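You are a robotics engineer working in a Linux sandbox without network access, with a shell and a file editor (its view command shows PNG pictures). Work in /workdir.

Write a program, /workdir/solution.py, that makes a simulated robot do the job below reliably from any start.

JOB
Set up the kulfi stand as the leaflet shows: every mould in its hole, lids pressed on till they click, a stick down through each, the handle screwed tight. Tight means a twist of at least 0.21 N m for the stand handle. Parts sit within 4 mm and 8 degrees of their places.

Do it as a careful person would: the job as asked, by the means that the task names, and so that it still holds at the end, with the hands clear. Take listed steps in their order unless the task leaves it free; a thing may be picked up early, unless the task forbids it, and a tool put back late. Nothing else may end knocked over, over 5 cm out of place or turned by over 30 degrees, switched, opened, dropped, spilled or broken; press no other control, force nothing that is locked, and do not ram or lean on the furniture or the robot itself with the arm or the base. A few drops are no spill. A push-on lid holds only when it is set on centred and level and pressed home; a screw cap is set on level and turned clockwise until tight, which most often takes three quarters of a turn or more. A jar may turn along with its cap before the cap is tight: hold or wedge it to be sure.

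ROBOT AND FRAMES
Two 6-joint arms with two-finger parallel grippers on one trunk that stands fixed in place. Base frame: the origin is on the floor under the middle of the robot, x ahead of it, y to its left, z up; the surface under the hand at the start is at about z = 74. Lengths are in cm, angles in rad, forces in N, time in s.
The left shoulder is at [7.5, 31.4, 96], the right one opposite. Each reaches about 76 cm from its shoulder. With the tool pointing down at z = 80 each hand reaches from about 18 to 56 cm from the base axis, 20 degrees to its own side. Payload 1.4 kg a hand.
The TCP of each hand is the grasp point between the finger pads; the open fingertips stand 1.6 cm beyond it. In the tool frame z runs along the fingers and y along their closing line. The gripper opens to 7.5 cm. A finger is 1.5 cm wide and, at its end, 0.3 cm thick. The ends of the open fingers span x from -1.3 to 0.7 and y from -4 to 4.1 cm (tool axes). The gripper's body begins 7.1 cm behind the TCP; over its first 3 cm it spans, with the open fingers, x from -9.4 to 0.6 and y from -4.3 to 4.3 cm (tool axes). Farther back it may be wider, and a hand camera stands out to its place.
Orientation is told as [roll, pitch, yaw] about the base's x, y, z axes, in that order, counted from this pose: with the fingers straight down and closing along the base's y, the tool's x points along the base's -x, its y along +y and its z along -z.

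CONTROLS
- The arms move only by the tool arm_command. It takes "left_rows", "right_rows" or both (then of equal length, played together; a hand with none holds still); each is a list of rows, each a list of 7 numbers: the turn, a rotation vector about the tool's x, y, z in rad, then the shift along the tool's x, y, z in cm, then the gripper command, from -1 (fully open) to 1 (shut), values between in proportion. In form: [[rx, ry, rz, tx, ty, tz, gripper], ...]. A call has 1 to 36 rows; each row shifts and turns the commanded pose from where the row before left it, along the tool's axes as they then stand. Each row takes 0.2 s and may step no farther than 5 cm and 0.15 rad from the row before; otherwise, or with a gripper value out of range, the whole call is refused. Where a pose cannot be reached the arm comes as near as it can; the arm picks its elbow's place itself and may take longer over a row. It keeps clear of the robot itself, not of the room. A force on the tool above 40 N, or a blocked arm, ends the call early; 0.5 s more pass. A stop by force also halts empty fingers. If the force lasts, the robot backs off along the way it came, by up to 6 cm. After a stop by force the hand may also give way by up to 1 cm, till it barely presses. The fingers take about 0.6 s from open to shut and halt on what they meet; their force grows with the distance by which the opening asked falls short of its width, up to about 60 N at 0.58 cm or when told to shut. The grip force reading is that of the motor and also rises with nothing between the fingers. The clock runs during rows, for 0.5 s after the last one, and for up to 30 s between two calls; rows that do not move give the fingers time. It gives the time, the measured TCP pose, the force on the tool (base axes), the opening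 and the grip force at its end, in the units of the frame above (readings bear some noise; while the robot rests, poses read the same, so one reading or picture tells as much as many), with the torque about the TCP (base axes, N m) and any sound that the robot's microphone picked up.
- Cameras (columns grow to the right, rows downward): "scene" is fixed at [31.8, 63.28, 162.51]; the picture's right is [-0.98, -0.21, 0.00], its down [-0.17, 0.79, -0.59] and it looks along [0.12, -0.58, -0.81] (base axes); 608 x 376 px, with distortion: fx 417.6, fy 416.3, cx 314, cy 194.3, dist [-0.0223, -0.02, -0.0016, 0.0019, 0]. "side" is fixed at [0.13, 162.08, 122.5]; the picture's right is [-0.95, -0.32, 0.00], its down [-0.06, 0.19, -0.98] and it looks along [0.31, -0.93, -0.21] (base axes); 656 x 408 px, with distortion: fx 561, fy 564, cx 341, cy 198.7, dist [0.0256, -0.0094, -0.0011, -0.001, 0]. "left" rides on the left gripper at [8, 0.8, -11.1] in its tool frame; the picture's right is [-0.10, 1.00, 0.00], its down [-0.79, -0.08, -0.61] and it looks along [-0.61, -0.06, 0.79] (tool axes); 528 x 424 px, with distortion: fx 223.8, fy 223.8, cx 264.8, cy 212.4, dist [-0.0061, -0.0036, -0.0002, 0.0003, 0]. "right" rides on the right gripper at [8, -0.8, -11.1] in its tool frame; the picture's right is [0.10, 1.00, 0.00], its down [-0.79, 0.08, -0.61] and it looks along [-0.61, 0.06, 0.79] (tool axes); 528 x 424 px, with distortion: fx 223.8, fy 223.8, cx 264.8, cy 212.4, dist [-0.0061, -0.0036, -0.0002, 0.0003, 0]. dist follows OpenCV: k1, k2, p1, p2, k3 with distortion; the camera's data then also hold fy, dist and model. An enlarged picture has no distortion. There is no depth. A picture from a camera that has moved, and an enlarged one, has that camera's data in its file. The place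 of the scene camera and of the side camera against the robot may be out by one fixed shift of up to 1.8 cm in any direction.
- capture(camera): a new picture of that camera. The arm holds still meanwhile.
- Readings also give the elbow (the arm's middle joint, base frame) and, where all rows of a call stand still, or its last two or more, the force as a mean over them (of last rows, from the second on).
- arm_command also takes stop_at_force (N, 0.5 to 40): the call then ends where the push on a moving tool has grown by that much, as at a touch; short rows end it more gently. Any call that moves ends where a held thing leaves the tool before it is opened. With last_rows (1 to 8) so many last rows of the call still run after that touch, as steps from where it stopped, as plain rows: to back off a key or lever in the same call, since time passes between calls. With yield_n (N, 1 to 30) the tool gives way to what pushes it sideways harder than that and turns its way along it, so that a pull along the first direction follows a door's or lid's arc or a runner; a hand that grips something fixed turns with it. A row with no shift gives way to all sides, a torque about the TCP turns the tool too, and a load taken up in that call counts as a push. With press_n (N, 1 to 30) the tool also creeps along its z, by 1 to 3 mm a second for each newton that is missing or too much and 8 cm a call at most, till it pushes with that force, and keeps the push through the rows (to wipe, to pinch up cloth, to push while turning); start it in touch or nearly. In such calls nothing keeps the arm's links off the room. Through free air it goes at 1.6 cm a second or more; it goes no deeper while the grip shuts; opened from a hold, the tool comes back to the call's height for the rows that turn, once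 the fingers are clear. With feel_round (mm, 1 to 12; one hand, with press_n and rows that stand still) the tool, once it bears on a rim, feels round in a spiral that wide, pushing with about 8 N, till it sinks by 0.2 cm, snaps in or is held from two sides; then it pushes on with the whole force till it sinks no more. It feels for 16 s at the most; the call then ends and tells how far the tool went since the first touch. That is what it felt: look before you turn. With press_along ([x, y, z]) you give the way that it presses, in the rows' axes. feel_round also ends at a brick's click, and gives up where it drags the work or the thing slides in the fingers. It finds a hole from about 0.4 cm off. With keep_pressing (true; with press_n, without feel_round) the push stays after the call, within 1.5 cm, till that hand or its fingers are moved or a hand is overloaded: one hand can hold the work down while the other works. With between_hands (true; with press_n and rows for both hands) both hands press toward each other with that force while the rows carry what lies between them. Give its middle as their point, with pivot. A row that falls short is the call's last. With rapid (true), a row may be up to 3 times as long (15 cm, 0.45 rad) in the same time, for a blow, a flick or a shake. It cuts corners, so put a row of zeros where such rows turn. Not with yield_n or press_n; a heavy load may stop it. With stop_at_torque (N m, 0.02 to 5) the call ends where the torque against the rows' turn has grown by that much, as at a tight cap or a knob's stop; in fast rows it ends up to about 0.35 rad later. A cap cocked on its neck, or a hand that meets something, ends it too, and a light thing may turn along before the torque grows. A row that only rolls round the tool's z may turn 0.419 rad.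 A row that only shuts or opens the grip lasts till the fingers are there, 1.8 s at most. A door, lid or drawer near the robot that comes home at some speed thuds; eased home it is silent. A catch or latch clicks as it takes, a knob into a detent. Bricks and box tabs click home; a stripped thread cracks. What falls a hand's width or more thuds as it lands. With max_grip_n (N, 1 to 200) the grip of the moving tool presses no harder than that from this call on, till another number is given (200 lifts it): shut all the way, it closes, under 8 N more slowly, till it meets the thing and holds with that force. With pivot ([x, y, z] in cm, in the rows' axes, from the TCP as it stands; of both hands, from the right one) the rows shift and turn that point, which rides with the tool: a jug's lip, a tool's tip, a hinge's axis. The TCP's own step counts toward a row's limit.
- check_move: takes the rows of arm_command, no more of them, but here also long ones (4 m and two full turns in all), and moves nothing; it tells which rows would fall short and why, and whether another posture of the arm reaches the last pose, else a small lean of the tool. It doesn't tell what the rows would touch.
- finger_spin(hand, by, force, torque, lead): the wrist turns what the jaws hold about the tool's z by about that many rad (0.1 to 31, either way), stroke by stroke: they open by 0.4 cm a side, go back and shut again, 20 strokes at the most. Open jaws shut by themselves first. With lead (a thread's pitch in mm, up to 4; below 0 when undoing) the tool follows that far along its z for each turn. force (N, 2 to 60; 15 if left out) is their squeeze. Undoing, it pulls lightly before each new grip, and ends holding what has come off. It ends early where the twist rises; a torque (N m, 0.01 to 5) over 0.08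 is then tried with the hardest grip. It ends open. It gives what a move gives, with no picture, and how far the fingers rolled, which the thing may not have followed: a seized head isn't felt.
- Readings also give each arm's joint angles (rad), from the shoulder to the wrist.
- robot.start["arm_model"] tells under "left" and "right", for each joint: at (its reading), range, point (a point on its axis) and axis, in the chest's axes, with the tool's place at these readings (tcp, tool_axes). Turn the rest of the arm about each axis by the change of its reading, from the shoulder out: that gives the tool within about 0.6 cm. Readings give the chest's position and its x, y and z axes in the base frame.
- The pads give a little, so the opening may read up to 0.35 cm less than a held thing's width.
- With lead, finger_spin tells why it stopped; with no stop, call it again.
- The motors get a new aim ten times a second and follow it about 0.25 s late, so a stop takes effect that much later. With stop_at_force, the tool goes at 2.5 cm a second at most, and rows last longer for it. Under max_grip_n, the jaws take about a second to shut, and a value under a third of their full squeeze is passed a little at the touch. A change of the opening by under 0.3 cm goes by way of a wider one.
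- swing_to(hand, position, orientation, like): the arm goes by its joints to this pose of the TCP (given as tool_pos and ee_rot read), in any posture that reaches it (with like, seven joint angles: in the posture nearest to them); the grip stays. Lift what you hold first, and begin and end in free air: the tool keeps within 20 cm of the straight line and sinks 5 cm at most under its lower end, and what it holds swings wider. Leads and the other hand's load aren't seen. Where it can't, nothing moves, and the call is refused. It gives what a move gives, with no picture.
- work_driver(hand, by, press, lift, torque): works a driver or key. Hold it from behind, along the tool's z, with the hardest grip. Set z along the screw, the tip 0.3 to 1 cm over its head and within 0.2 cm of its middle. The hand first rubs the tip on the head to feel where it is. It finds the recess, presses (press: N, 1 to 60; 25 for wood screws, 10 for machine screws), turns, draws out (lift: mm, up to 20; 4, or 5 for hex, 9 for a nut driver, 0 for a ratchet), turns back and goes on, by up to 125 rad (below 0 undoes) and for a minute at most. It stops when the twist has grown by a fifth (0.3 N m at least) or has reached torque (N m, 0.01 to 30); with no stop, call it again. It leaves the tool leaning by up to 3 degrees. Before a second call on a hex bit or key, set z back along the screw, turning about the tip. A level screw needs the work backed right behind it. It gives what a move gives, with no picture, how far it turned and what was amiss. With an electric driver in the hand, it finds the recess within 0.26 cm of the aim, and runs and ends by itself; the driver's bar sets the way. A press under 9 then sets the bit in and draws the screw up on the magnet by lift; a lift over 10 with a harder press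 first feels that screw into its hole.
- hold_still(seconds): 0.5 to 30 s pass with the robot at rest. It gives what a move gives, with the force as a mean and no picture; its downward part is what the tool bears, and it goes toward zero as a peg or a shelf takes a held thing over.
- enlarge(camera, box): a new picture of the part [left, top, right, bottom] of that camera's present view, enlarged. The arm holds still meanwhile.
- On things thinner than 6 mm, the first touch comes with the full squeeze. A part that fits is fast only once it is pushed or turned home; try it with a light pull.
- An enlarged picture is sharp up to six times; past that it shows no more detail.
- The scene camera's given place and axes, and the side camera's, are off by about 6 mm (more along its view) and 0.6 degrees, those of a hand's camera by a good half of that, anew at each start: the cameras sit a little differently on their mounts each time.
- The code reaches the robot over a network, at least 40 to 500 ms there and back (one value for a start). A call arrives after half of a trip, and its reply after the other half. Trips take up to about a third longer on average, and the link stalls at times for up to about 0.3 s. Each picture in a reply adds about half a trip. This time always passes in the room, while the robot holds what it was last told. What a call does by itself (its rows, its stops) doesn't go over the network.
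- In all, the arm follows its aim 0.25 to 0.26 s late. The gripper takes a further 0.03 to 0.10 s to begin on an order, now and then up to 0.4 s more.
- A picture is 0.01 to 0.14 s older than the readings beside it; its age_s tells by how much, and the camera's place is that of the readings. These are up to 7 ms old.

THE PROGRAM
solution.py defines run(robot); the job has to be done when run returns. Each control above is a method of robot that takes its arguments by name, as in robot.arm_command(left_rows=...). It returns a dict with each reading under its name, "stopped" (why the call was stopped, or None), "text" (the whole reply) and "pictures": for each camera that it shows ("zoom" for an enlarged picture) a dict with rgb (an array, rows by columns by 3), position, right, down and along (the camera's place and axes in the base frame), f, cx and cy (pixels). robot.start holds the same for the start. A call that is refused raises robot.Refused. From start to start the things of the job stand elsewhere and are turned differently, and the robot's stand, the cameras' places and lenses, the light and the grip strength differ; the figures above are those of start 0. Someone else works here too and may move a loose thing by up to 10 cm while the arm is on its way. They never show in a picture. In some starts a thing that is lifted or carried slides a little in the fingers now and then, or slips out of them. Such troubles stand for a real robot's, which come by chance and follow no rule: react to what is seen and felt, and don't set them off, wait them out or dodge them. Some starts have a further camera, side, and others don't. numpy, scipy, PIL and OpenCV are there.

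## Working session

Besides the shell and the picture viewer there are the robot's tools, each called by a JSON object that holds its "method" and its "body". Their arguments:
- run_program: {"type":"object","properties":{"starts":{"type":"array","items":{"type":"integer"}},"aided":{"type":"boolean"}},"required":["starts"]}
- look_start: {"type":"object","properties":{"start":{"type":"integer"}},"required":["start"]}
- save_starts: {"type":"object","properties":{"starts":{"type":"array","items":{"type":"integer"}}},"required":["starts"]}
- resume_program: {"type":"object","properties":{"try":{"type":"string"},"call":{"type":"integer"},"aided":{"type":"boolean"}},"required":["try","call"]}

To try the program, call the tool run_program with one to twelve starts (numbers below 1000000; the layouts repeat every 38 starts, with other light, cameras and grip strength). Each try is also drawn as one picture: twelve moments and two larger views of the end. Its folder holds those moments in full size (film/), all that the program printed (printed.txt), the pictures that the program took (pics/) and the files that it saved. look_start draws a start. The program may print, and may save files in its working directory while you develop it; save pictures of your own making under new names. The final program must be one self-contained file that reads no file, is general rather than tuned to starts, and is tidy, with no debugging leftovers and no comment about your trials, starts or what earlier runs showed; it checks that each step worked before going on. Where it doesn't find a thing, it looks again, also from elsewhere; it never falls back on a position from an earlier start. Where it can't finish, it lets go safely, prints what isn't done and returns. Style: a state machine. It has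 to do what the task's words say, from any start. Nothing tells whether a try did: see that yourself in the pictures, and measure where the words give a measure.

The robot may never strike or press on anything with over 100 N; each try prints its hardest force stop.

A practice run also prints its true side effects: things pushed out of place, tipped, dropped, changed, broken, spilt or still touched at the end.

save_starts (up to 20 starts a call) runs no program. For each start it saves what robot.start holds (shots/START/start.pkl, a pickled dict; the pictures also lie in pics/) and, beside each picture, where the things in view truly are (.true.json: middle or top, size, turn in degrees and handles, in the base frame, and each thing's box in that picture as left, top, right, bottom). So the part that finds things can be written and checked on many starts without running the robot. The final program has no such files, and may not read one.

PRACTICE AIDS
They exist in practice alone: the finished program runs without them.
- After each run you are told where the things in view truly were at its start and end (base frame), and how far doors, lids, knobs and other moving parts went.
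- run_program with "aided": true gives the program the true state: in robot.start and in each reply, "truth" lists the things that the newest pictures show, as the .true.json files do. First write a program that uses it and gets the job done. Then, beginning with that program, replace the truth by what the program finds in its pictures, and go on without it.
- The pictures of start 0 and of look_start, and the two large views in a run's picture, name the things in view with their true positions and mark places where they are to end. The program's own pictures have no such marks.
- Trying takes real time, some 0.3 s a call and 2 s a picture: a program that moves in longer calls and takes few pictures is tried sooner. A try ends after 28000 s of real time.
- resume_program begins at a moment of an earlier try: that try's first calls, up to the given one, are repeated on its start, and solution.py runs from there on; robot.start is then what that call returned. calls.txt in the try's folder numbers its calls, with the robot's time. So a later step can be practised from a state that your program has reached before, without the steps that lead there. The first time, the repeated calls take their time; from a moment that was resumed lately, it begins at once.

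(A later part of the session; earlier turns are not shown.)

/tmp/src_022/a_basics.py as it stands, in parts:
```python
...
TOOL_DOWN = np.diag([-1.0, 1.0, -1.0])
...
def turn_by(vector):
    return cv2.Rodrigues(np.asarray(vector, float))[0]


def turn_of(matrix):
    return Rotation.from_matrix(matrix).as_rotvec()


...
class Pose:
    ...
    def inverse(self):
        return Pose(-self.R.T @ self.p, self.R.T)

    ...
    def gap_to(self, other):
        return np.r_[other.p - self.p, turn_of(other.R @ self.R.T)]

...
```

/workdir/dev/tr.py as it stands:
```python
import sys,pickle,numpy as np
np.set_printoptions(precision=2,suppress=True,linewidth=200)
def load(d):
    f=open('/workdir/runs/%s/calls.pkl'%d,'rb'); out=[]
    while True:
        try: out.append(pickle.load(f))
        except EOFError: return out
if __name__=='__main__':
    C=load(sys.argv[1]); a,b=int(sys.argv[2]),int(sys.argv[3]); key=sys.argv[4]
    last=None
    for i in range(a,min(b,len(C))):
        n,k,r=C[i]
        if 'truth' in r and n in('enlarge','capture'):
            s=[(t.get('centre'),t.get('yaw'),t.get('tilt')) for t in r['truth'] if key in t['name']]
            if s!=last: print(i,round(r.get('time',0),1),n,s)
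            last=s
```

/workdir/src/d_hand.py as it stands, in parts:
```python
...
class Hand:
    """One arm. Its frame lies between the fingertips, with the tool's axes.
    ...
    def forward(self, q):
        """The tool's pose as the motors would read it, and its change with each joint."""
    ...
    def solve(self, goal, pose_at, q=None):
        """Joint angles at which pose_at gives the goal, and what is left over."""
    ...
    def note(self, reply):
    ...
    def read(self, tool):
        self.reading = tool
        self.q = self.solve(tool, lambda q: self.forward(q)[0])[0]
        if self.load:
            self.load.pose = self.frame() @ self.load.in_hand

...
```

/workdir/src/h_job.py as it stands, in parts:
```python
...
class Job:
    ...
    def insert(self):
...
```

```bash
cd /workdir && cat > dev/play.py <<'EOF'
import sys,glob,pickle,numpy as np
sys.path.insert(0,'dev')
from tr import load
src=''.join(open(f).read() for f in sorted(glob.glob('/workdir/src/[a-z]_*.py')))
G={'log':lambda *a:None}; exec(src,G); globals().update(G)
class R: pass
def trace(run,side):
    C=load(run); r=R(); r.start=C[0][2]; h=Hand(r,side); h.partner=h
    cmd=h.reading; out=[]; qc=h.q.copy()
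    for i,(n,k,rep) in enumerate(C[1:],1):
        if n!='arm_command' or side+'_rows' not in k: continue
        q_prev=h.q.copy(); qc_prev=qc.copy()
        for row in k[side+'_rows']:
            cmd=cmd@Pose(row[3:6],turn_by(row[:3]))
        h.note(rep)
        if rep['stopped'] or 'out of reach' in rep['text']: cmd=h.reading
        qc=h.solve(cmd,lambda q:h.forward(q)[0])[0]
        out.append((i,qc,qc_prev,h.q.copy(),q_prev,len(k[side+'_rows']),h.force,h.width))
    return h,out
if __name__=='__main__':
    np.set_printoptions(precision=1,suppress=True,linewidth=200,floatmode='fixed')
    h,out=trace(sys.argv[1],sys.argv[2]); a,b=int(sys.argv[3]),int(sys.argv[4])
    for i,qc,qcp,q,qp,n,F,w in out:
        if a<=i<=b:
            f=lambda v:' '.join('%7.1f'%x for x in v)
            print('%3d n%2d'%(i,n),'dq',f((q-qp)*1000),'| cmd-q',f((qc-q)*1000))
EOF
export OMP_NUM_THREADS=1; python dev/play.py 024_start7 right 30 90; echo; python dev/play.py 024_start7 right 460 500
```

```text
 33 n11 dq  -190.4  1116.4  -629.7  -313.7     3.7     3.9 | cmd-q    -3.4     4.1    -7.2     6.3    -0.7    -1.0
 35 n 4 dq    -6.4    41.5    29.3   -72.8    -0.9    -3.3 | cmd-q    -0.7     3.5     7.9   -10.4     0.6     0.3
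 36 n 1 dq    -1.8     1.4     4.4    -4.8    -0.9     0.2 | cmd-q     0.6     4.3     8.6   -12.4     2.0     0.2
 37 n 1 dq    -0.2     2.1     2.8    -4.9    -0.0    -0.2 | cmd-q     1.5     3.7     8.0   -11.1     3.0     0.3
 38 n 2 dq     3.2     2.5     3.1    -8.6     2.4     1.2 | cmd-q    -1.8     1.2     4.8    -2.5     0.7    -0.8
 39 n 3 dq    -4.3   -29.1   -29.9    88.9    -1.4    -0.2 | cmd-q     2.9   -21.4    -1.2    -3.8     2.1    -0.3
 40 n17 dq   764.8    30.7  -323.7   278.8    -2.9    11.4 | cmd-q     0.4    -6.7    -7.5    -0.7    -0.7    -6.2
 43 n 3 dq    -0.5    17.0    19.0   -34.9    -3.1    -8.2 | cmd-q    -1.7    -9.2     3.7    -8.4    -3.2    -1.7
 44 n 1 dq     0.4     1.6    -3.6     1.0    -1.9     0.4 | cmd-q    -3.3   -16.6     9.7   -14.9    -3.4    -3.2
 45 n 1 dq    -3.1    -4.1    10.6   -11.5     0.0    -0.1 | cmd-q    -1.6   -19.5     3.8    -9.5    -4.3    -4.5
 46 n 1 dq     1.4    -1.7     1.6    -1.9    -0.4    -1.5 | cmd-q    -2.5   -22.1     0.1    -6.3    -4.8    -4.2
 47 n 1 dq    -1.8    -4.2    -0.1     1.3    -4.2    -0.8 | cmd-q    -1.0   -21.1    -3.0    -5.0    -1.2    -3.8
 50 n 1 dq    -0.2    -0.3    -0.3     0.6     2.0    -0.2 | cmd-q    -2.3   -21.0    -3.4    -5.1    -4.6    -4.4
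 51 n 1 dq    -0.4    -1.1    -1.3     2.4    -0.1    -0.4 | cmd-q    -1.9   -20.4    -5.5    -5.8    -4.6    -4.2
 52 n 1 dq     3.0     0.7   -11.0     6.2     0.6     1.9 | cmd-q    -4.7   -20.8     2.9   -12.0    -5.2    -6.1
 53 n 1 dq    -2.7    -1.1     3.9    -2.8    -0.4    -1.7 | cmd-q    -3.7   -19.9     3.5   -13.1    -5.1    -5.6
 54 n 7 dq    -1.1    -1.2    20.4   -33.1    -0.2    -1.1 | cmd-q    -2.3    -3.8    20.8   -32.5    -4.9    -4.3
 55 n 1 dq     0.2     3.6    -6.9     7.3     0.0     0.2 | cmd-q    -0.2    -3.6     6.8    -7.2    -0.0    -0.2
 56 n 3 dq     0.4    -1.4   -40.7    66.2    -0.4    -0.6 | cmd-q    -0.6   -12.4   -11.0    -0.6     0.3     0.3
 57 n 5 dq    -0.5     2.4   -21.3    23.9    -1.9     0.5 | cmd-q     1.0   -13.5     9.1   -14.0     2.3     0.9
 60 n 3 dq     0.1     7.2    45.3   -54.4     1.0     0.1 | cmd-q     1.4   -10.6     8.7   -14.7     1.1     1.0
 61 n 1 dq    -0.3    -3.6    12.0   -16.3     1.2     0.6 | cmd-q     2.6   -13.8     2.4    -7.9     0.6     1.0
 62 n 1 dq     2.9    -0.3     1.5    -3.2     0.2     0.8 | cmd-q     0.9   -18.0    -1.3    -3.7     0.2     0.4
 63 n 1 dq    -1.5     0.3    -1.1     2.8    -0.4    -1.5 | cmd-q     1.7   -22.6    -3.3    -3.4     0.4     1.6
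 64 n 1 dq    -1.2    -9.2    -5.4     7.5    -1.5     1.7 | cmd-q     3.2   -17.9    -0.4    -9.5     1.9     0.5
 67 n 1 dq     1.2    -0.5     0.6     0.0    -0.2    -0.8 | cmd-q     2.0   -16.9    -1.1   -10.2     1.5     1.3
 68 n 1 dq     1.5    -1.8     1.2    -3.5     0.7     2.4 | cmd-q     0.8   -12.9    -1.8   -10.7     1.5    -1.1
 69 n 1 dq    -2.3     2.7    -2.9     0.2     0.6    -1.3 | cmd-q     2.4   -12.2     0.9   -12.7     1.1    -1.3
 70 n 1 dq     2.1     2.7    -1.4     0.7     1.3     1.0 | cmd-q     1.1   -13.3     3.9   -15.2    -0.3    -3.1
 71 n 7 dq    -0.3     3.5     9.0   -21.5     0.0    -0.3 | cmd-q     1.6    -1.6    32.2   -46.1    -0.3    -2.5
 72 n 1 dq    -3.1    -0.1    -2.8     9.9    -0.1    -0.1 | cmd-q     3.1     0.1     2.8    -9.9     0.1     0.1
 73 n 3 dq     2.8     6.0   -55.6    74.6    -0.6    -1.1 | cmd-q    -3.1   -19.2     6.5   -12.4     0.5     0.8
 74 n 5 dq    -1.6     1.1    -1.4     3.3    -2.2    -0.6 | cmd-q     1.2   -21.9    12.5   -16.5     1.3    -0.2
 77 n 3 dq    -1.6     2.2    45.2   -57.4     0.5     1.4 | cmd-q     3.6   -14.0    10.6   -13.6     1.2    -1.4
 78 n 1 dq     3.2    -2.5    13.8   -17.3     0.1     0.1 | cmd-q     2.7   -20.4     3.5    -5.1     1.9    -2.4
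 79 n 1 dq     0.4    -2.4    -7.2     7.6     0.1     0.4 | cmd-q     2.6   -25.4     8.6   -10.3     2.5    -3.8
 80 n 1 dq    -1.5   -10.3    12.1   -11.7     1.2    -3.4 | cmd-q     4.2   -20.9    -1.0    -1.1     1.9    -1.6
 83 n 7 dq     4.0     2.2    44.0   -49.2     2.6     2.0 | cmd-q     0.8   -10.2    -7.1    -4.2    -0.5    -4.3
 84 n 7 dq    -0.1    19.1    39.1   -62.2     1.5    -2.1 | cmd-q     1.3    -4.4    -5.6    -7.3    -1.9    -2.0
 85 n 2 dq     0.5    -1.0     1.2    -2.2     0.2     0.5 | cmd-q     0.7    -3.5    -6.8    -5.1    -2.0    -2.5
 86 n 4 dq    -2.2   -33.3   -66.4   106.7    -2.1    -0.2 | cmd-q     1.7    -3.6    -8.5     5.0     2.0    -0.3
 89 n11 dq  -380.0 -1228.2  1114.4  -230.4  -393.9  -511.3 | cmd-q    -6.5    -9.4     3.8    11.5    -6.6   -10.1

463 n11 dq   -75.9  1292.6 -1313.2    98.8   390.0   518.5 | cmd-q    -0.2    -2.8    18.4   -10.7     3.5     3.9
465 n 6 dq    -1.8    16.4   142.2  -156.7     0.1     0.2 | cmd-q     1.6     6.4     3.0    -4.2     6.8     3.1
466 n 1 dq     1.1     4.1     4.1    -6.3     8.6     2.7 | cmd-q     1.5     6.5     0.6    -0.5     2.7     2.5
467 n 2 dq     0.5     2.5     0.7    -2.2     3.8     3.0 | cmd-q     1.0     4.1    -0.2     1.8    -1.1    -0.5
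468 n 4 dq     0.0    -6.5   -72.6   104.1    -0.2     0.2 | cmd-q     0.9   -13.0   -12.6     6.3    -0.9    -0.8
469 n15 dq   454.3  -387.0   351.0    30.8    -6.4     4.6 | cmd-q     0.2   -12.6     0.3    -6.9    -1.6    -3.4
472 n 5 dq     4.6    20.2    62.6   -79.6    12.3    -2.9 | cmd-q     3.0    -2.2    -1.3    -7.1     1.7    -4.0
473 n 1 dq    -0.9    -2.3     6.6   -11.2    -1.3    -7.8 | cmd-q     5.8    -1.3    -8.6    -0.6     4.0     1.2
474 n 1 dq     5.2     1.9    -2.4     2.5     4.0     3.6 | cmd-q     3.1    -3.1   -11.4    -0.5     1.9    -0.0
475 n 1 dq    -2.3     1.4   -13.2     8.8    -3.1    -2.0 | cmd-q     4.5    -5.7    -1.6    -8.3     4.3     2.1
478 n 7 dq     1.6    -6.5    35.6   -57.1     2.0     1.3 | cmd-q     3.2     8.9    16.8   -16.1     5.0     0.3
479 n 2 dq    -2.1    -2.0     1.7    -1.8    -2.6    -0.9 | cmd-q     2.1     2.0    -1.7     1.8     2.6     0.9
480 n 3 dq    -0.8     0.2   -45.9    69.7     1.0     0.3 | cmd-q     0.4   -11.8   -11.5    -0.8    -1.1    -0.6
481 n 5 dq    -1.2    -9.2   -59.5    86.7     1.3    -1.0 | cmd-q     2.9    -3.7    -8.5    -5.2     2.7     1.5
484 n 5 dq    -2.8   -20.9   153.9  -187.0    -6.6     0.0 | cmd-q    -0.5    -8.0     8.6   -13.3    -2.6     3.8
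485 n 1 dq    -1.9    -5.1     8.9    -8.8    -2.2     4.3 | cmd-q     1.1    -8.1     5.3   -13.1    -2.1     2.0
486 n 1 dq     4.1    -0.0     2.0    -3.0     3.1     1.8 | cmd-q    -2.1    -9.8     3.0   -13.1    -5.5    -0.1
487 n 1 dq    -0.8    -1.3     9.5   -14.2     0.2     0.2 | cmd-q    -3.2   -10.3    -8.0     0.1    -8.0    -1.7
488 n 1 dq    -3.4    -1.2    -2.6     4.8    -3.3    -2.0 | cmd-q    -1.0   -10.1   -13.1     3.5    -7.1    -1.2
489 n 1 dq     0.1    -1.9    -7.0     6.9     0.1     0.1 | cmd-q    -0.2    -8.4   -12.1     1.7    -7.4    -1.6
492 n 1 dq    -2.6    -0.2    -0.5    -2.4    -6.2     1.1 | cmd-q     0.8   -13.4    -1.7    -6.3    -3.5    -2.5
493 n 7 dq     0.1     2.1    37.8   -45.0    -1.3     0.9 | cmd-q     1.0    -0.7     3.2   -18.9    -2.0    -3.1
494 n 2 dq     0.2    -0.1     7.0   -16.8    -0.4    -0.8 | cmd-q     0.8    -0.5    -3.7    -2.1    -1.6    -2.4
495 n 5 dq    -3.2   -40.3  -146.0   173.3    -7.0    -0.3 | cmd-q     0.7    -1.0   -10.2     5.2    -0.5    -1.7
498 n 9 dq  -384.0  -850.8   845.9    -4.0  -395.1  -524.7 | cmd-q     1.3    -1.8    -6.3    12.4     0.9    -0.3
```

```bash
cd /workdir && export OMP_NUM_THREADS=1; cat > /tmp/a.py <<'EOF'
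import sys; sys.path.insert(0,'dev')
from play import *
np.set_printoptions(precision=3,suppress=True,linewidth=200,floatmode='fixed')
C=load('024_start7'); h,out=trace('024_start7','right')
for i,qc,qcp,q,qp,n,F,w in out:
    if 42<=i<=54 or 60<=i<=71:
        raw=np.array(C[i][2]['right_joint angles'])[Hand.JOINTS]
        print(i,raw,(q-raw),'cmd',h.forward(qc)[0].p,'read',np.array(C[i][2]['right_tool_pos']), C[i][2]['time'])
print(C[50][2]['text'])
EOF
python /tmp/a.py
```

```text
43 [0.853 0.869 1.110 0.909 1.550 0.012] [ 0.001 -0.001  0.004 -0.001  0.000  0.000] cmd [37.894  7.117 84.767] read [37.730  6.990 84.420] 63.9
44 [0.853 0.871 1.108 0.911 1.548 0.012] [ 0.001 -0.001  0.002 -0.002  0.000  0.000] cmd [38.001  7.200 84.991] read [37.730  7.070 84.440] 64.6
45 [0.850 0.866 1.121 0.897 1.546 0.012] [ 0.001 -0.000 -0.000  0.000  0.002  0.000] cmd [38.106  7.228 85.205] read [37.860  6.990 84.370] 65.4
46 [0.852 0.864 1.121 0.897 1.546 0.010] [ 0.000 -0.000  0.001 -0.002  0.002  0.001] cmd [38.126  7.308 85.464] read [37.820  7.050 84.410] 66.2
47 [0.852 0.859 1.124 0.895 1.545 0.010] [-0.002  0.001 -0.002  0.002 -0.001  0.000] cmd [38.171  7.349 85.696] read [37.850  7.050 84.610] 67.0
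50 [0.850 0.859 1.124 0.895 1.545 0.010] [ 0.000  0.000 -0.002  0.002  0.001 -0.000] cmd [38.220  7.320 85.727] read [37.880  7.020 84.630] 68.3
51 [0.850 0.859 1.121 0.899 1.545 0.010] [-0.000 -0.001 -0.000  0.001  0.000 -0.000] cmd [38.259  7.363 85.837] read [37.890  7.000 84.710] 69.1
52 [0.853 0.859 1.112 0.906 1.546 0.010] [-0.000 -0.000 -0.002 -0.000  0.000  0.001] cmd [38.293  7.421 85.895] read [37.880  7.210 84.960] 69.9
53 [0.850 0.859 1.110 0.904 1.545 0.009] [ 0.000 -0.001  0.003 -0.001  0.001  0.001] cmd [38.336  7.344 85.787] read [37.960  7.100 84.910] 70.7
54 [0.848 0.855 1.136 0.869 1.545 0.009] [ 0.001  0.002 -0.002  0.001  0.000 -0.000] cmd [38.350  7.378 84.186] read [38.160  7.240 84.490] 72.7
60 [0.848 0.867 1.112 0.913 1.545 0.009] [ 0.001  0.001 -0.002 -0.000 -0.001 -0.000] cmd [37.920  7.088 84.782] read [37.810  6.880 84.490] 78.0
61 [0.848 0.866 1.122 0.895 1.545 0.009] [ 0.001 -0.001  0.000  0.001  0.000  0.000] cmd [37.992  7.223 84.970] read [37.900  6.930 84.370] 78.8
62 [0.852 0.864 1.124 0.892 1.545 0.010] [-0.000  0.000 -0.000  0.001  0.001  0.000] cmd [38.003  7.325 85.238] read [37.820  7.050 84.350] 79.6
63 [0.850 0.864 1.124 0.895 1.545 0.010] [ 0.000  0.001 -0.001  0.001  0.000 -0.001] cmd [38.066  7.346 85.519] read [37.850  6.970 84.360] 80.4
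64 [0.848 0.853 1.121 0.901 1.543 0.010] [ 0.001  0.002 -0.004  0.003  0.001  0.000] cmd [38.107  7.418 85.795] read [37.920  7.010 84.920] 81.2
67 [0.850 0.853 1.121 0.901 1.545 0.010] [ 0.000  0.002 -0.003  0.003 -0.001 -0.000] cmd [38.112  7.437 85.779] read [37.870  7.040 84.930] 82.6
68 [0.852 0.853 1.119 0.902 1.545 0.010] [-0.000  0.000  0.000 -0.002 -0.001  0.002] cmd [38.149  7.482 85.671] read [37.860  7.140 84.990] 83.5
69 [0.848 0.853 1.119 0.899 1.545 0.010] [ 0.001  0.003 -0.003  0.001 -0.000  0.001] cmd [38.193  7.462 85.523] read [37.990  7.090 84.940] 84.3
70 [0.852 0.857 1.117 0.901 1.546 0.010] [-0.001  0.001 -0.002 -0.000  0.000  0.002] cmd [38.152  7.474 85.408] read [37.920  7.140 84.850] 85.0
71 [0.852 0.862 1.122 0.881 1.546 0.012] [-0.001 -0.000  0.002 -0.001  0.000 -0.000] cmd [38.159  7.502 83.806] read [38.080  7.300 84.490] 87.0
time: 68.3
left_tool_pos: [27.26, 26.79, 97.24]
left_ee_rot: [0.003, -0.736, -1.063]
left_contact_force: [1.9, -0.8, -0.8]
left_ft_torque: [-0.02, -0.03, -0.02]
left_gripper_width: 7.49
left_grip_force: 0.1
left_joint angles: [-0.208, -0.449, 0.0, 2.264, 1.059, 0.874, -1.171]
left_elbow: [-3.2, 27.99, 119.8]
right_tool_pos: [37.88, 7.02, 84.63]
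right_ee_rot: [0.028, -0.263, 0.84]
right_contact_force: [-0.2, 0.3, -2.6]
right_ft_torque: [0.01, -0.02, 0.02]
right_gripper_width: 2.31
right_grip_force: 36.7
right_joint angles: [0.85, 0.859, 0.0, 1.124, 0.895, 1.545, 0.01]
right_elbow: [20.51, -13.5, 113.32]
right joints allow a turn about the tool's z of: [2.094, -2.094]
chest position: [-0.01, 0.0, 96.0]
chest axes: [[1.0, 0.0, 0.0], [0.0, 1.0, 0.0], [0.0, 0.0, 1.0]]
```

```bash
cd /workdir && export OMP_NUM_THREADS=1; cat > /tmp/a.py <<'EOF'
import sys; sys.path.insert(0,'dev')
from play import *
np.set_printoptions(precision=3,suppress=True,linewidth=200,floatmode='fixed')
for run in ('024_start7','024_start8'):
  C=load(run)
  for side in ('right','left'):
    r=R(); r.start=C[0][2]; h=Hand(r,side); h.partner=h
    D=[];E=[];idx=[]; last=None; S=[]
    for i,(n,k,rep) in enumerate(C[1:],1):
        if side+'_tool_pos' in rep:
            raw=np.array(rep[side+'_joint angles'])[Hand.JOINTS]
            turn = Rotation.from_euler("xyz", rep[side + "_ee_rot"]).as_matrix()
            T=Pose(rep[side + "_tool_pos"], turn @ TOOL_DOWN)
            F=h.forward(raw)[0]
            moved = n=='arm_command' and side+'_rows' in k
            if moved: D.append(F.gap_to(T))
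            elif last is not None: S.append(np.r_[last[0].gap_to(T)[:3], (raw-last[1])*1000])
            last=(T,raw,F)
        elif n=='enlarge' and k['camera']==side:
            p=rep['pictures']['zoom']; axes=np.array([p['right'],p['down'],p['along']]).T
            P=Pose(p['position'],Rotation.from_matrix(axes).as_matrix())@h.mount.inverse()
            E.append(np.r_[last[0].gap_to(P)[:3],last[2].gap_to(P)[:3]])
    D=np.array(D);E=np.array(E);S=np.array(S)
    print(run,side,'tool-FK(raw) mean',D.mean(0),'std',D.std(0))
    print('   pic - tool, pic-FK: median abs',np.median(np.abs(E-np.median(E,0)),0)*1.48)
    print('   idle changes: frac nonzero',(np.abs(S)>1e-6).mean(0),' rms',np.sqrt((S**2).mean(0)))
C=load('024_start7')
print([k for k in C[48][2]])
for i in range(43,54): print(i,C[i][0],C[i][2].get('left_tool_pos'),C[i][2].get('left_joint angles'))
EOF
python /tmp/a.py
```

```text
024_start7 right tool-FK(raw) mean [ 0.005  0.008 -0.000  0.000 -0.000 -0.000] std [0.028 0.029 0.031 0.001 0.001 0.001]
   pic - tool, pic-FK: median abs [0.019 0.022 0.020 0.028 0.032 0.047]
   idle changes: frac nonzero [0.214 0.229 0.140 0.133 0.018 0.041 0.022 0.018 0.015]  rms [0.007 0.007 0.005 0.734 0.250 0.389 0.258 0.250 0.219]
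024_start7 left tool-FK(raw) mean [ 0.016 -0.002 -0.002 -0.000 -0.000 -0.000] std [0.025 0.028 0.029 0.001 0.001 0.001]
   pic - tool, pic-FK: median abs [0.047 0.081 0.029 0.042 0.073 0.041]
   idle changes: frac nonzero [0.160 0.148 0.185 0.056 0.019 0.037 0.012 0.012 0.031]  rms [0.006 0.005 0.005 0.333 0.272 0.333 0.283 0.222 0.351]
024_start8 right tool-FK(raw) mean [-0.019  0.002  0.003  0.000 -0.000  0.000] std [0.028 0.029 0.031 0.001 0.001 0.001]
   pic - tool, pic-FK: median abs [0.019 0.034 0.018 0.024 0.042 0.028]
   idle changes: frac nonzero [0.176 0.224 0.095 0.051 0.014 0.020 0.010 0.020 0.020]  rms [0.005 0.006 0.004 0.416 0.210 0.285 0.218 0.297 0.576]
024_start8 left tool-FK(raw) mean [-0.017  0.001  0.003 -0.000 -0.000 -0.000] std [0.028 0.028 0.029 0.001 0.001 0.001]
   pic - tool, pic-FK: median abs [0.074 0.021 0.034 0.053 0.053 0.040]
   idle changes: frac nonzero [0.151 0.180 0.158 0.022 0.014 0.029 0.000 0.007 0.086]  rms [0.005 0.005 0.004 0.294 0.190 0.268 0.000 0.170 0.588]
['stopped', 'text', '1.47 times; it has an f, cx and cy of its own', 'truth', 'pictures']
43 arm_command [27.25, 26.8, 97.23] [-0.208, -0.449, 0.0, 2.265, 1.059, 0.876, -1.171]
44 arm_command [27.25, 26.79, 97.23] [-0.208, -0.449, 0.0, 2.265, 1.059, 0.874, -1.171]
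45 arm_command [27.26, 26.79, 97.24] [-0.208, -0.449, 0.0, 2.265, 1.059, 0.874, -1.171]
46 arm_command [27.26, 26.79, 97.24] [-0.208, -0.449, 0.0, 2.264, 1.059, 0.874, -1.171]
47 arm_command [27.26, 26.79, 97.24] [-0.208, -0.449, 0.0, 2.264, 1.059, 0.874, -1.171]
48 enlarge None None
49 enlarge None None
50 arm_command [27.26, 26.79, 97.24] [-0.208, -0.449, 0.0, 2.264, 1.059, 0.874, -1.171]
51 arm_command [27.26, 26.79, 97.24] [-0.208, -0.449, 0.0, 2.264, 1.059, 0.874, -1.171]
52 arm_command [27.26, 26.79, 97.25] [-0.208, -0.449, 0.0, 2.264, 1.059, 0.874, -1.171]
53 arm_command [27.26, 26.79, 97.25] [-0.208, -0.449, 0.0, 2.264, 1.059, 0.874, -1.171]
```

```bash
cd /workdir && grep -h "   in lid" runs/02[34]_start*/log.txt | sed 's/.*1.2 \[//; s/\].*//' | awk '{print $3}' | sort -n | tr '\n' ' '; echo; for k in plate mould stick handle; do echo $k; grep -h "   in $k 1.2" runs/02[34]_start*/log.txt | sed 's/.*1.2 \[//; s/\].*//' | awk '{print $3}' | sort -n | tr '\n' ' '; echo; done; sed -n 612,642p runs/024_start18/log.txt | cut -c1-160; sed -n 322,362p runs/024_start18/log.txt | cut -c1-200
```

```text
-1. -1. -0.99 -0.99 -0.99 -0.98 -0.98 -0.98 -0.98 -0.98 -0.97 -0.96 -0.95 -0.95 -0.95 -0.95 -0.95 -0.95 -0.95 -0.95 -0.94 -0.94 -0.94 -0.93 -0.93 -0.93 -0.93 -0.93 -0.92 -0.92 -0.92 -0.92 -0.92 -0.92 -0.92 -0.92 -0.92 -0.91 -0.91 -0.91 -0.91 -0.91 -0.91 -0.91 -0.91 -0.91 -0.9 -0.9 -0.9 -0.9 -0.9 -0.9 -0.89 -0.89 -0.89 -0.89 -0.89 -0.89 -0.89 -0.89 -0.88 -0.88 -0.88 -0.87 -0.87 -0.87 -0.87 -0.87 -0.87 -0.86 -0.86 -0.86 -0.86 -0.85 -0.83 -0.82 -0.82 -0.81 -0.79 -0.79 -0.78 -0.76 -0.74 -0.73 -0.67 -0.62 -0.23 -0.23 0.01 0.03 0.05 
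plate
-1.16 -1.13 -1.12 -1.08 -1.01 -0.96 -0.91 -0.88 -0.72 -0.7 -0.66 -0.59 -0.57 -0.55 -0.54 -0.53 -0.02 0.05 0.09 0.11 0.12 0.14 
mould
-1.45 -1.41 -1.41 -1.31 -1.3 -1.26 -1.25 -1.23 -1.22 -1.22 -1.22 -1.22 -1.21 -1.21 -1.21 -1.21 -1.2 -1.19 -1.19 -1.18 -1.18 -1.18 -1.17 -1.17 -1.16 -1.15 -1.15 -1.15 -1.15 -1.15 -1.14 -1.14 -1.14 -1.14 -1.13 -1.13 -1.13 -1.12 -1.12 -1.12 -1.12 -1.12 -1.11 -1.11 -1.11 -1.1 -1.1 -1.1 -1.09 -1.09 -1.08 -1.08 -1.08 -1.08 -1.07 -1.07 -1.07 -1.07 -1.07 -1.06 -1.06 -1.06 -1.05 -1.05 -1.04 -1.04 -1.03 -1.03 -1.02 -1.02 -1.02 -1.02 -1.02 -1.01 -1. -1. -1. -1. -0.99 -0.99 -0.98 -0.97 -0.96 -0.95 -0.95 -0.93 -0.93 -0.92 -0.92 -0.92 -0.9 -0.84 -0.79 -0.78 -0.68 -0.64 
stick
-1.62 -1.61 -1.52 -1.44 -1.43 -1.42 -1.4 -1.35 -1.35 -1.35 -1.34 -1.32 -1.32 -1.28 -1.26 -1.26 -1.24 -1.23 -1.23 -1.23 -1.22 -1.22 -1.22 -1.21 -1.2 -1.2 -1.2 -1.2 -1.19 -1.18 -1.18 -1.17 -1.16 -1.16 -1.15 -1.15 -1.14 -1.14 -1.13 -1.13 -1.13 -1.13 -1.13 -1.12 -1.12 -1.12 -1.12 -1.11 -1.11 -1.1 -1.1 -1.09 -1.07 -1.07 -1.07 -1.07 -1.07 -1.05 -1.05 -1.04 -1.04 -1.04 -1.04 -1.03 -1.02 -1.01 -1.01 -1.01 -1. -0.99 -0.99 -0.98 -0.98 -0.98 -0.97 -0.96 -0.96 -0.96 -0.95 -0.95 -0.93 -0.92 -0.92 -0.9 -0.9 -0.89 -0.89 -0.88 -0.87 -0.87 
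handle
-0.58 -0.57 -0.56 -0.55 -0.53 -0.53 -0.53 -0.53 -0.52 -0.52 -0.52 -0.51 -0.49 -0.48 -0.47 -0. 0.04 0.04 0.07 0.08 0.08 0.1 
 396  625.5    stance [14.  0.] 1.58
 398  630.7       guess (0.15, 0.0, 0.0, 0.0) 0.643 [54.34 34.81 75.19]
 398  630.7       guess (0.7, 0.0, 0.08, 0.0) 0.65 [54.3  34.81 75.19]
 398  630.7    look ['left'] stick 0.64 group 0.00 nar:0.90 sti:0.66 sti:0.64 sti:-0.12
 399  633.6      settle [-0.04  0.26  0.06] [0. 0. 0. 0. 0. 0.]
 400  634.9      settle [-0.01  0.07 -0.04] [ -2.34  -8.46  13.64 -11.37   3.57   1.72]
 401  637.6    grip stick 0.45 18.4
 402  639.2 == STATE aim
 402  639.2    stance [14. -0.] 1.89
 405  643.6       guess (0.15, 0.15, 0.03, 0.0) 0.917 [32.57  0.91 87.91]
 405  643.6    look ['left', 'right'] stick 0.92 group 0.76 lid:0.79 lid:0.83 lid:0.86 lid:0.85 lid:0.88 pla:0.68 wid:0.91 sta:0.40 han:0.77 nar:0.94 mou:0.28 m
 405  643.6    aim stick [-0.06 -0.23  3.73] tilt 0.2 in hand [ 0.18  0.   10.58]
 406  646.8      settle [-0.01  0.18 -0.18] [0. 0. 0. 0. 0. 0.]
 408  646.8       guess (0.03, 0.03, 0.006, 0.0) 0.904 [32.65  0.86 84.72]
 408  646.8    look ['left', 'right'] stick 0.90 group 0.76 lid:0.76 lid:0.82 lid:0.86 lid:0.85 lid:0.87 pla:0.68 wid:0.90 sta:0.45 han:0.71 nar:0.94 mou:0.43 m
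 408  646.8    aim stick [ 0.02 -0.3   0.55] tilt 0.2 in hand [ 0.18  0.   10.59]
 409  649.2      settle [ 0.01  0.17 -0.12] [0. 0. 0. 0. 0. 0.]
 411  649.2       guess (0.03, 0.03, 0.006, 0.0) 0.905 [32.65  0.86 84.7 ]
 411  649.2    look ['left', 'right'] stick 0.91 group 0.76 lid:0.76 lid:0.83 lid:0.85 lid:0.86 lid:0.88 pla:0.67 wid:0.90 sta:0.47 han:0.71 nar:0.94 mou:0.36 m
 411  649.2    aim stick [ 0.03 -0.3   0.53] tilt 0.1 in hand [ 0.19  0.   10.61]
 412  651.6      settle [ 0.02  0.19 -0.1 ] [0. 0. 0. 0. 0. 0.]
 414  651.6       guess (0.03, 0.03, 0.006, 0.0) 0.907 [32.66  0.86 84.69]
 414  651.6    look ['left', 'right'] stick 0.91 group 0.76 lid:0.77 lid:0.82 lid:0.86 lid:0.86 lid:0.88 pla:0.66 wid:0.91 sta:0.44 han:0.70 nar:0.94 mou:0.40 m
 414  651.6    aim stick [ 0.04 -0.3   0.51] tilt 0.1 in hand [ 0.19  0.   10.63]
 415  654.1      settle [-0.01  0.18 -0.09] [0. 0. 0. 0. 0. 0.]
 417  654.1       guess (0.03, 0.03, 0.006, 0.0) 0.904 [32.66  0.85 84.68]
 417  654.1    look ['left', 'right'] stick 0.90 group 0.75 lid:0.75 lid:0.81 lid:0.85 lid:0.85 lid:0.86 pla:0.67 wid:0.90 sta:0.47 han:0.69 nar:0.94 mou:0.36 m
 417  654.1    aim stick [ 0.04 -0.31  0.5 ] tilt 0.1 in hand [ 0.19  0.   10.64]
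 418  656.5      settle [-0.    0.17 -0.11] [0. 0. 0. 0. 0. 0.]
 418  656.5 TROUBLE aim the stick does not come to rest over its place
 418  656.5 == STATE recover
 186  311.6 choose lid [ 36.6  -26.88  75.17] right [20. 26. 32. 38.]
 186  311.6 == STATE pick
 187  315.9    stance [20. -0.] 1.53
 189  318.8       guess (0.15, 0.0, 0.0, 0.0) 0.001 [ 36.59 -26.9   75.17]
 189  318.8       guess (0.7, 0.0, 0.08, 0.0) 0.0 [ 36.46 -26.81  75.18]
 189  318.8    look ['right'] lid 0.00 group 0.00 lid:0.80 lid:0.84 lid:0.00 wid:0.86
 189  318.8 TROUBLE pick the lid is not where it should be
 189  318.8 == STATE recover
 192  323.4 == STATE search
 194  325.9    try lid 0.83 [ 43.8  -28.98  75.2 ] -> [ 43.81 -28.95  75.2 ] 0.82 31
 194  325.9 == STATE choose
 194  325.9 choose lid [ 35.36 -19.16  75.2 ] right [20. 26. 32. 38.]
 194  325.9 == STATE pick
 194  325.9    stance [20.  0.] 1.55
 196  329.7       guess (0.15, 0.0, 0.0, 0.0) 0.84 [ 35.38 -19.09  75.2 ]
 196  329.7    look ['right'] lid 0.84 group 0.00 lid:0.84 lid:0.79 lid:0.63
 197  332.1      settle [-0.21 -0.09 -0.19] [0. 0. 0. 0. 0. 0.]
 198  333.2      settle [-0.12 -0.05 -0.09] [-0.04  0.7   6.25 -5.73  1.04  1.88]
 199  334.2      settle [-0.04 -0.05  0.06] [ 0.12  1.66  7.68 -5.61  2.19  3.93]
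 200  336.0    grip lid 4.84 26.1
 201  337.2 == STATE aim
 201  337.2    stance [20.  0.] 0.34
 204  341.1       guess (0.15, 0.15, 0.03, 0.0) 0.878 [42.23  8.51 85.87]
 204  341.1    look ['right', 'left'] lid 0.88 group 0.72 lid:0.88 lid:0.92 pla:0.70 wid:0.97 sta:0.74 han:0.82 nar:0.94 mou:0.64 mou:0.75 mou:0.74 mou:0.84 mou:0.81 sti:-0.25 sti:0.27 lid:0.86
 204  341.1    aim lid [0.22 0.07 2.72] tilt 1.9 in hand [-0.08 -0.05  0.4 ]
 205  344.0      settle [-0.1  -0.02 -0.24] [0. 0. 0. 0. 0. 0.]
 206  345.1      settle [-0.05  0.01 -0.12] [-0.23  4.06 -1.97  2.47 -3.09 -1.26]
 208  345.1       guess (0.03, 0.03, 0.006, 0.0) 0.91 [42.05  8.46 83.63]
 208  345.1    look ['right', 'left'] lid 0.91 group 0.69 lid:0.91 lid:0.90 pla:0.69 wid:0.97 sta:0.69 han:0.79 nar:0.83 mou:0.66 mou:0.73 mou:0.62 mou:0.80
 208  345.1    aim lid [0.06 0.02 0.48] tilt 0.5 in hand [-0.08 -0.04  0.39]
 208  345.1 == STATE insert
 209  348.6    in lid 1.2 [ 0.17  0.15 -0.9 ] [2.7 2.7 1.5]
 209  348.6 == STATE press_home
 210  350.9    [arm_command] stopped=None ['heard: snap']
 210  350.9    press 8 [ 0.11  0.13 -1.11] [6.1 6.1 7.2]
 211  353.1 == STATE release
 215  356.1       guess (0.1, 0.1, 0.02, 0.0) 0.683 [42.02  8.44 82.17]
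 215  356.1       guess (0.5, 0.5, 0.1, 0.0) 0.684 [42.01  8.43 82.16]
 215  356.1    look ['right', 'left'] lid 0.68 group 0.70 lid:0.68 lid:0.90 lid:0.95 pla:0.68 wid:0.97 sta:0.68 han:0.71 nar:0.84 mou:0.65 mou:0.74 mou:0.61 mou:0.80
 215  356.1 seated lid [-0.04 -0.05  0.02] miss 0.07 tilt 1.1
 215  356.1 == STATE choose
```

```bash
cd /workdir && export OMP_NUM_THREADS=1; cat > /tmp/a.py <<'EOF'
import sys; sys.path.insert(0,'dev')
from play import *
np.set_printoptions(precision=3,suppress=True,linewidth=200,floatmode='fixed')
for run in ('024_start18','024_start7','024_start8','024_start9','024_start10','024_start11'):
  C=load(run)
  for side in ('right','left'):
    r=R(); r.start=C[0][2]; h=Hand(r,side); h.partner=h
    E=[];last=h.reading
    for i,(n,k,rep) in enumerate(C[1:],1):
        if side+'_tool_pos' in rep:
            turn = Rotation.from_euler("xyz", rep[side + "_ee_rot"]).as_matrix()
            last=Pose(rep[side + "_tool_pos"], turn @ TOOL_DOWN)
        elif n=='enlarge' and k['camera']==side:
            p=rep['pictures']['zoom']; axes=np.array([p['right'],p['down'],p['along']]).T
            P=Pose(p['position'],Rotation.from_matrix(axes).as_matrix())@h.mount.inverse()
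            d=last.inverse()@P
            E.append(np.r_[d.p,turn_of(d.R)*10])
    E=np.array(E); m=np.median(E,0)
    print(run,side,'median',m,'mad',np.median(np.abs(E-m),0)*1.48)
print(p['right'],p['down'],p['along'],p['position'])
print(C[0][2]['pictures']['left']['right'],C[0][2]['pictures']['left']['position'])
EOF
python /tmp/a.py
```

```text
024_start18 right median [-0.013 -0.021  0.020 -0.001 -0.016  0.004] mad [0.014 0.010 0.017 0.009 0.005 0.005]
024_start18 left median [-0.084 -0.036 -0.002  0.009 -0.019  0.002] mad [0.060 0.026 0.030 0.010 0.008 0.007]
024_start7 right median [-0.004 -0.013  0.027 -0.003  0.004  0.002] mad [0.015 0.022 0.020 0.005 0.008 0.006]
024_start7 left median [-0.081  0.016  0.039  0.013  0.006 -0.001] mad [0.079 0.026 0.033 0.011 0.006 0.007]
024_start8 right median [ 0.039 -0.031 -0.018  0.001 -0.009 -0.004] mad [0.031 0.017 0.011 0.006 0.005 0.006]
024_start8 left median [-0.014 -0.090 -0.021  0.003  0.007 -0.006] mad [0.052 0.069 0.019 0.011 0.008 0.012]
024_start9 right median [-0.003  0.010 -0.022 -0.007  0.003  0.002] mad [0.015 0.021 0.015 0.007 0.006 0.009]
024_start9 left median [-0.060  0.030  0.030 -0.002  0.012  0.002] mad [0.058 0.030 0.039 0.008 0.009 0.005]
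024_start10 right median [ 0.047 -0.011 -0.018 -0.004 -0.013 -0.007] mad [0.015 0.020 0.018 0.007 0.006 0.005]
024_start10 left median [ 0.005  0.003  0.029 -0.004  0.009  0.006] mad [0.028 0.022 0.018 0.007 0.006 0.007]
024_start11 right median [ 0.002  0.037 -0.044 -0.008  0.000  0.004] mad [0.017 0.021 0.015 0.009 0.006 0.005]
024_start11 left median [-0.036  0.063  0.043 -0.000 -0.004 -0.010] mad [0.021 0.055 0.028 0.010 0.008 0.008]
[0.920 0.390 0.036] [ 0.050 -0.210  0.976] [ 0.388 -0.897 -0.213] [ 21.670  37.590 100.330]
[0.094 0.995 0.014] [ 14.920  50.770 114.070]
```

```bash
cd /workdir && export OMP_NUM_THREADS=1; cat > /tmp/a.py <<'EOF'
import sys; sys.path.insert(0,'dev')
from play import *
np.set_printoptions(precision=3,suppress=True,linewidth=200,floatmode='fixed')
for run in ('024_start18',):
  C=load(run)
  for side in ('left',):
    r=R(); r.start=C[0][2]; h=Hand(r,side); h.partner=h
    E=[];last=h.reading; prev=None
    for i,(n,k,rep) in enumerate(C[1:],1):
        if side+'_tool_pos' in rep:
            turn = Rotation.from_euler("xyz", rep[side + "_ee_rot"]).as_matrix()
            last=Pose(rep[side + "_tool_pos"], turn @ TOOL_DOWN)
        elif n=='enlarge' and k['camera']==side:
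            p=rep['pictures']['zoom']; axes=np.array([p['right'],p['down'],p['along']]).T
            P=Pose(p['position'],Rotation.from_matrix(axes).as_matrix())@h.mount.inverse()
            d=last.inverse()@P
            nxt=next(c[2] for c in C[i:] if side+'_tool_pos' in c[2])
            if i<140 or 380<i<440: print(i,last.p,np.r_[d.p,turn_of(d.R)*10])
EOF
python /tmp/a.py
```

```text
20 [45.710  7.460 86.280] [-0.036 -0.030 -0.027  0.014 -0.023  0.006]
26 [37.080  4.080 83.560] [-0.059 -0.031 -0.024 -0.000 -0.008 -0.001]
30 [37.710  3.800 85.900] [-0.042  0.008  0.001 -0.000 -0.016  0.007]
40 [31.650 27.310 97.300] [-0.157 -0.047  0.021 -0.001 -0.018 -0.009]
46 [31.660 27.310 97.310] [-0.150 -0.056  0.025  0.016 -0.020 -0.007]
56 [31.680 27.310 97.310] [-0.157 -0.049  0.003  0.012 -0.022 -0.006]
64 [31.690 27.310 97.310] [-0.157 -0.057 -0.001  0.011 -0.023 -0.005]
70 [31.690 27.310 97.320] [-0.159 -0.047  0.001  0.009 -0.024 -0.004]
73 [36.940 32.420 87.990] [-0.045  0.002 -0.009  0.011 -0.002  0.014]
79 [43.370  1.730 91.290] [-0.065 -0.036 -0.015  0.020 -0.009  0.015]
83 [43.370  1.540 88.600] [-0.072 -0.088  0.013  0.019 -0.016  0.014]
89 [43.160  1.520 86.730] [-0.101 -0.040 -0.031  0.014 -0.019 -0.001]
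92 [36.870 23.830 87.960] [-0.042 -0.004  0.006 -0.014 -0.015 -0.002]
98 [38.430 -2.350 90.830] [ 0.011 -0.017 -0.033 -0.006 -0.021  0.003]
101 [38.360 -2.480 88.470] [-0.047  0.018 -0.019  0.005 -0.011  0.010]
107 [38.340 -2.500 86.780] [-0.036  0.009 -0.031 -0.006 -0.004  0.007]
110 [36.350 41.210 87.860] [-0.033  0.041 -0.011 -0.004 -0.022  0.007]
116 [42.590  7.850 91.140] [-0.088 -0.052 -0.017  0.014 -0.030  0.007]
120 [42.660  7.680 88.280] [-0.094 -0.033 -0.009  0.016 -0.018 -0.002]
126 [42.340  7.570 86.840] [-0.091 -0.055 -0.023  0.011 -0.027  0.009]
129 [45.430 32.560 88.050] [-0.038  0.012 -0.043 -0.010 -0.002 -0.002]
136 [32.570  0.210 91.220] [-0.062 -0.036 -0.027  0.020 -0.013  0.004]
139 [32.720  0.140 88.390] [-0.105 -0.065 -0.007  0.009 -0.029 -0.000]
382 [ 42.510   7.510 100.000] [-0.074 -0.025 -0.014  0.006 -0.014  0.009]
385 [42.590  7.410 96.940] [-0.061 -0.021  0.007  0.008 -0.008  0.012]
395 [42.360  7.510 91.800] [-0.063  0.002 -0.026  0.008 -0.007 -0.002]
398 [55.190 34.790 92.270] [-0.035  0.012 -0.048 -0.014 -0.005 -0.003]
404 [ 32.950  -0.340 100.460] [-0.104 -0.027 -0.047  0.013 -0.019 -0.001]
407 [33.080 -0.450 97.370] [-0.089 -0.042  0.029  0.008 -0.018  0.006]
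410 [33.090 -0.440 97.340] [-0.091 -0.029 -0.001  0.007 -0.018  0.001]
413 [33.080 -0.440 97.340] [-0.098 -0.020  0.001  0.016 -0.018 -0.000]
416 [33.100 -0.430 97.340] [-0.093 -0.025 -0.002  0.019 -0.020  0.007]
422 [ 33.290  -0.460 100.010] [-0.071 -0.039 -0.009  0.018 -0.029  0.014]
425 [33.250 -0.420 97.240] [-0.081 -0.066  0.029  0.020 -0.023  0.011]
434 [32.850  0.170 91.770] [-0.081 -0.066 -0.014  0.007 -0.015 -0.003]
437 [54.950 38.910 92.610] [-0.058  0.044 -0.017 -0.007 -0.014  0.003]Traceback (most recent call last):
  File "/tmp/a.py", line 17, in <module>
    nxt=next(c[2] for c in C[i:] if side+'_tool_pos' in c[2])
StopIteration
```

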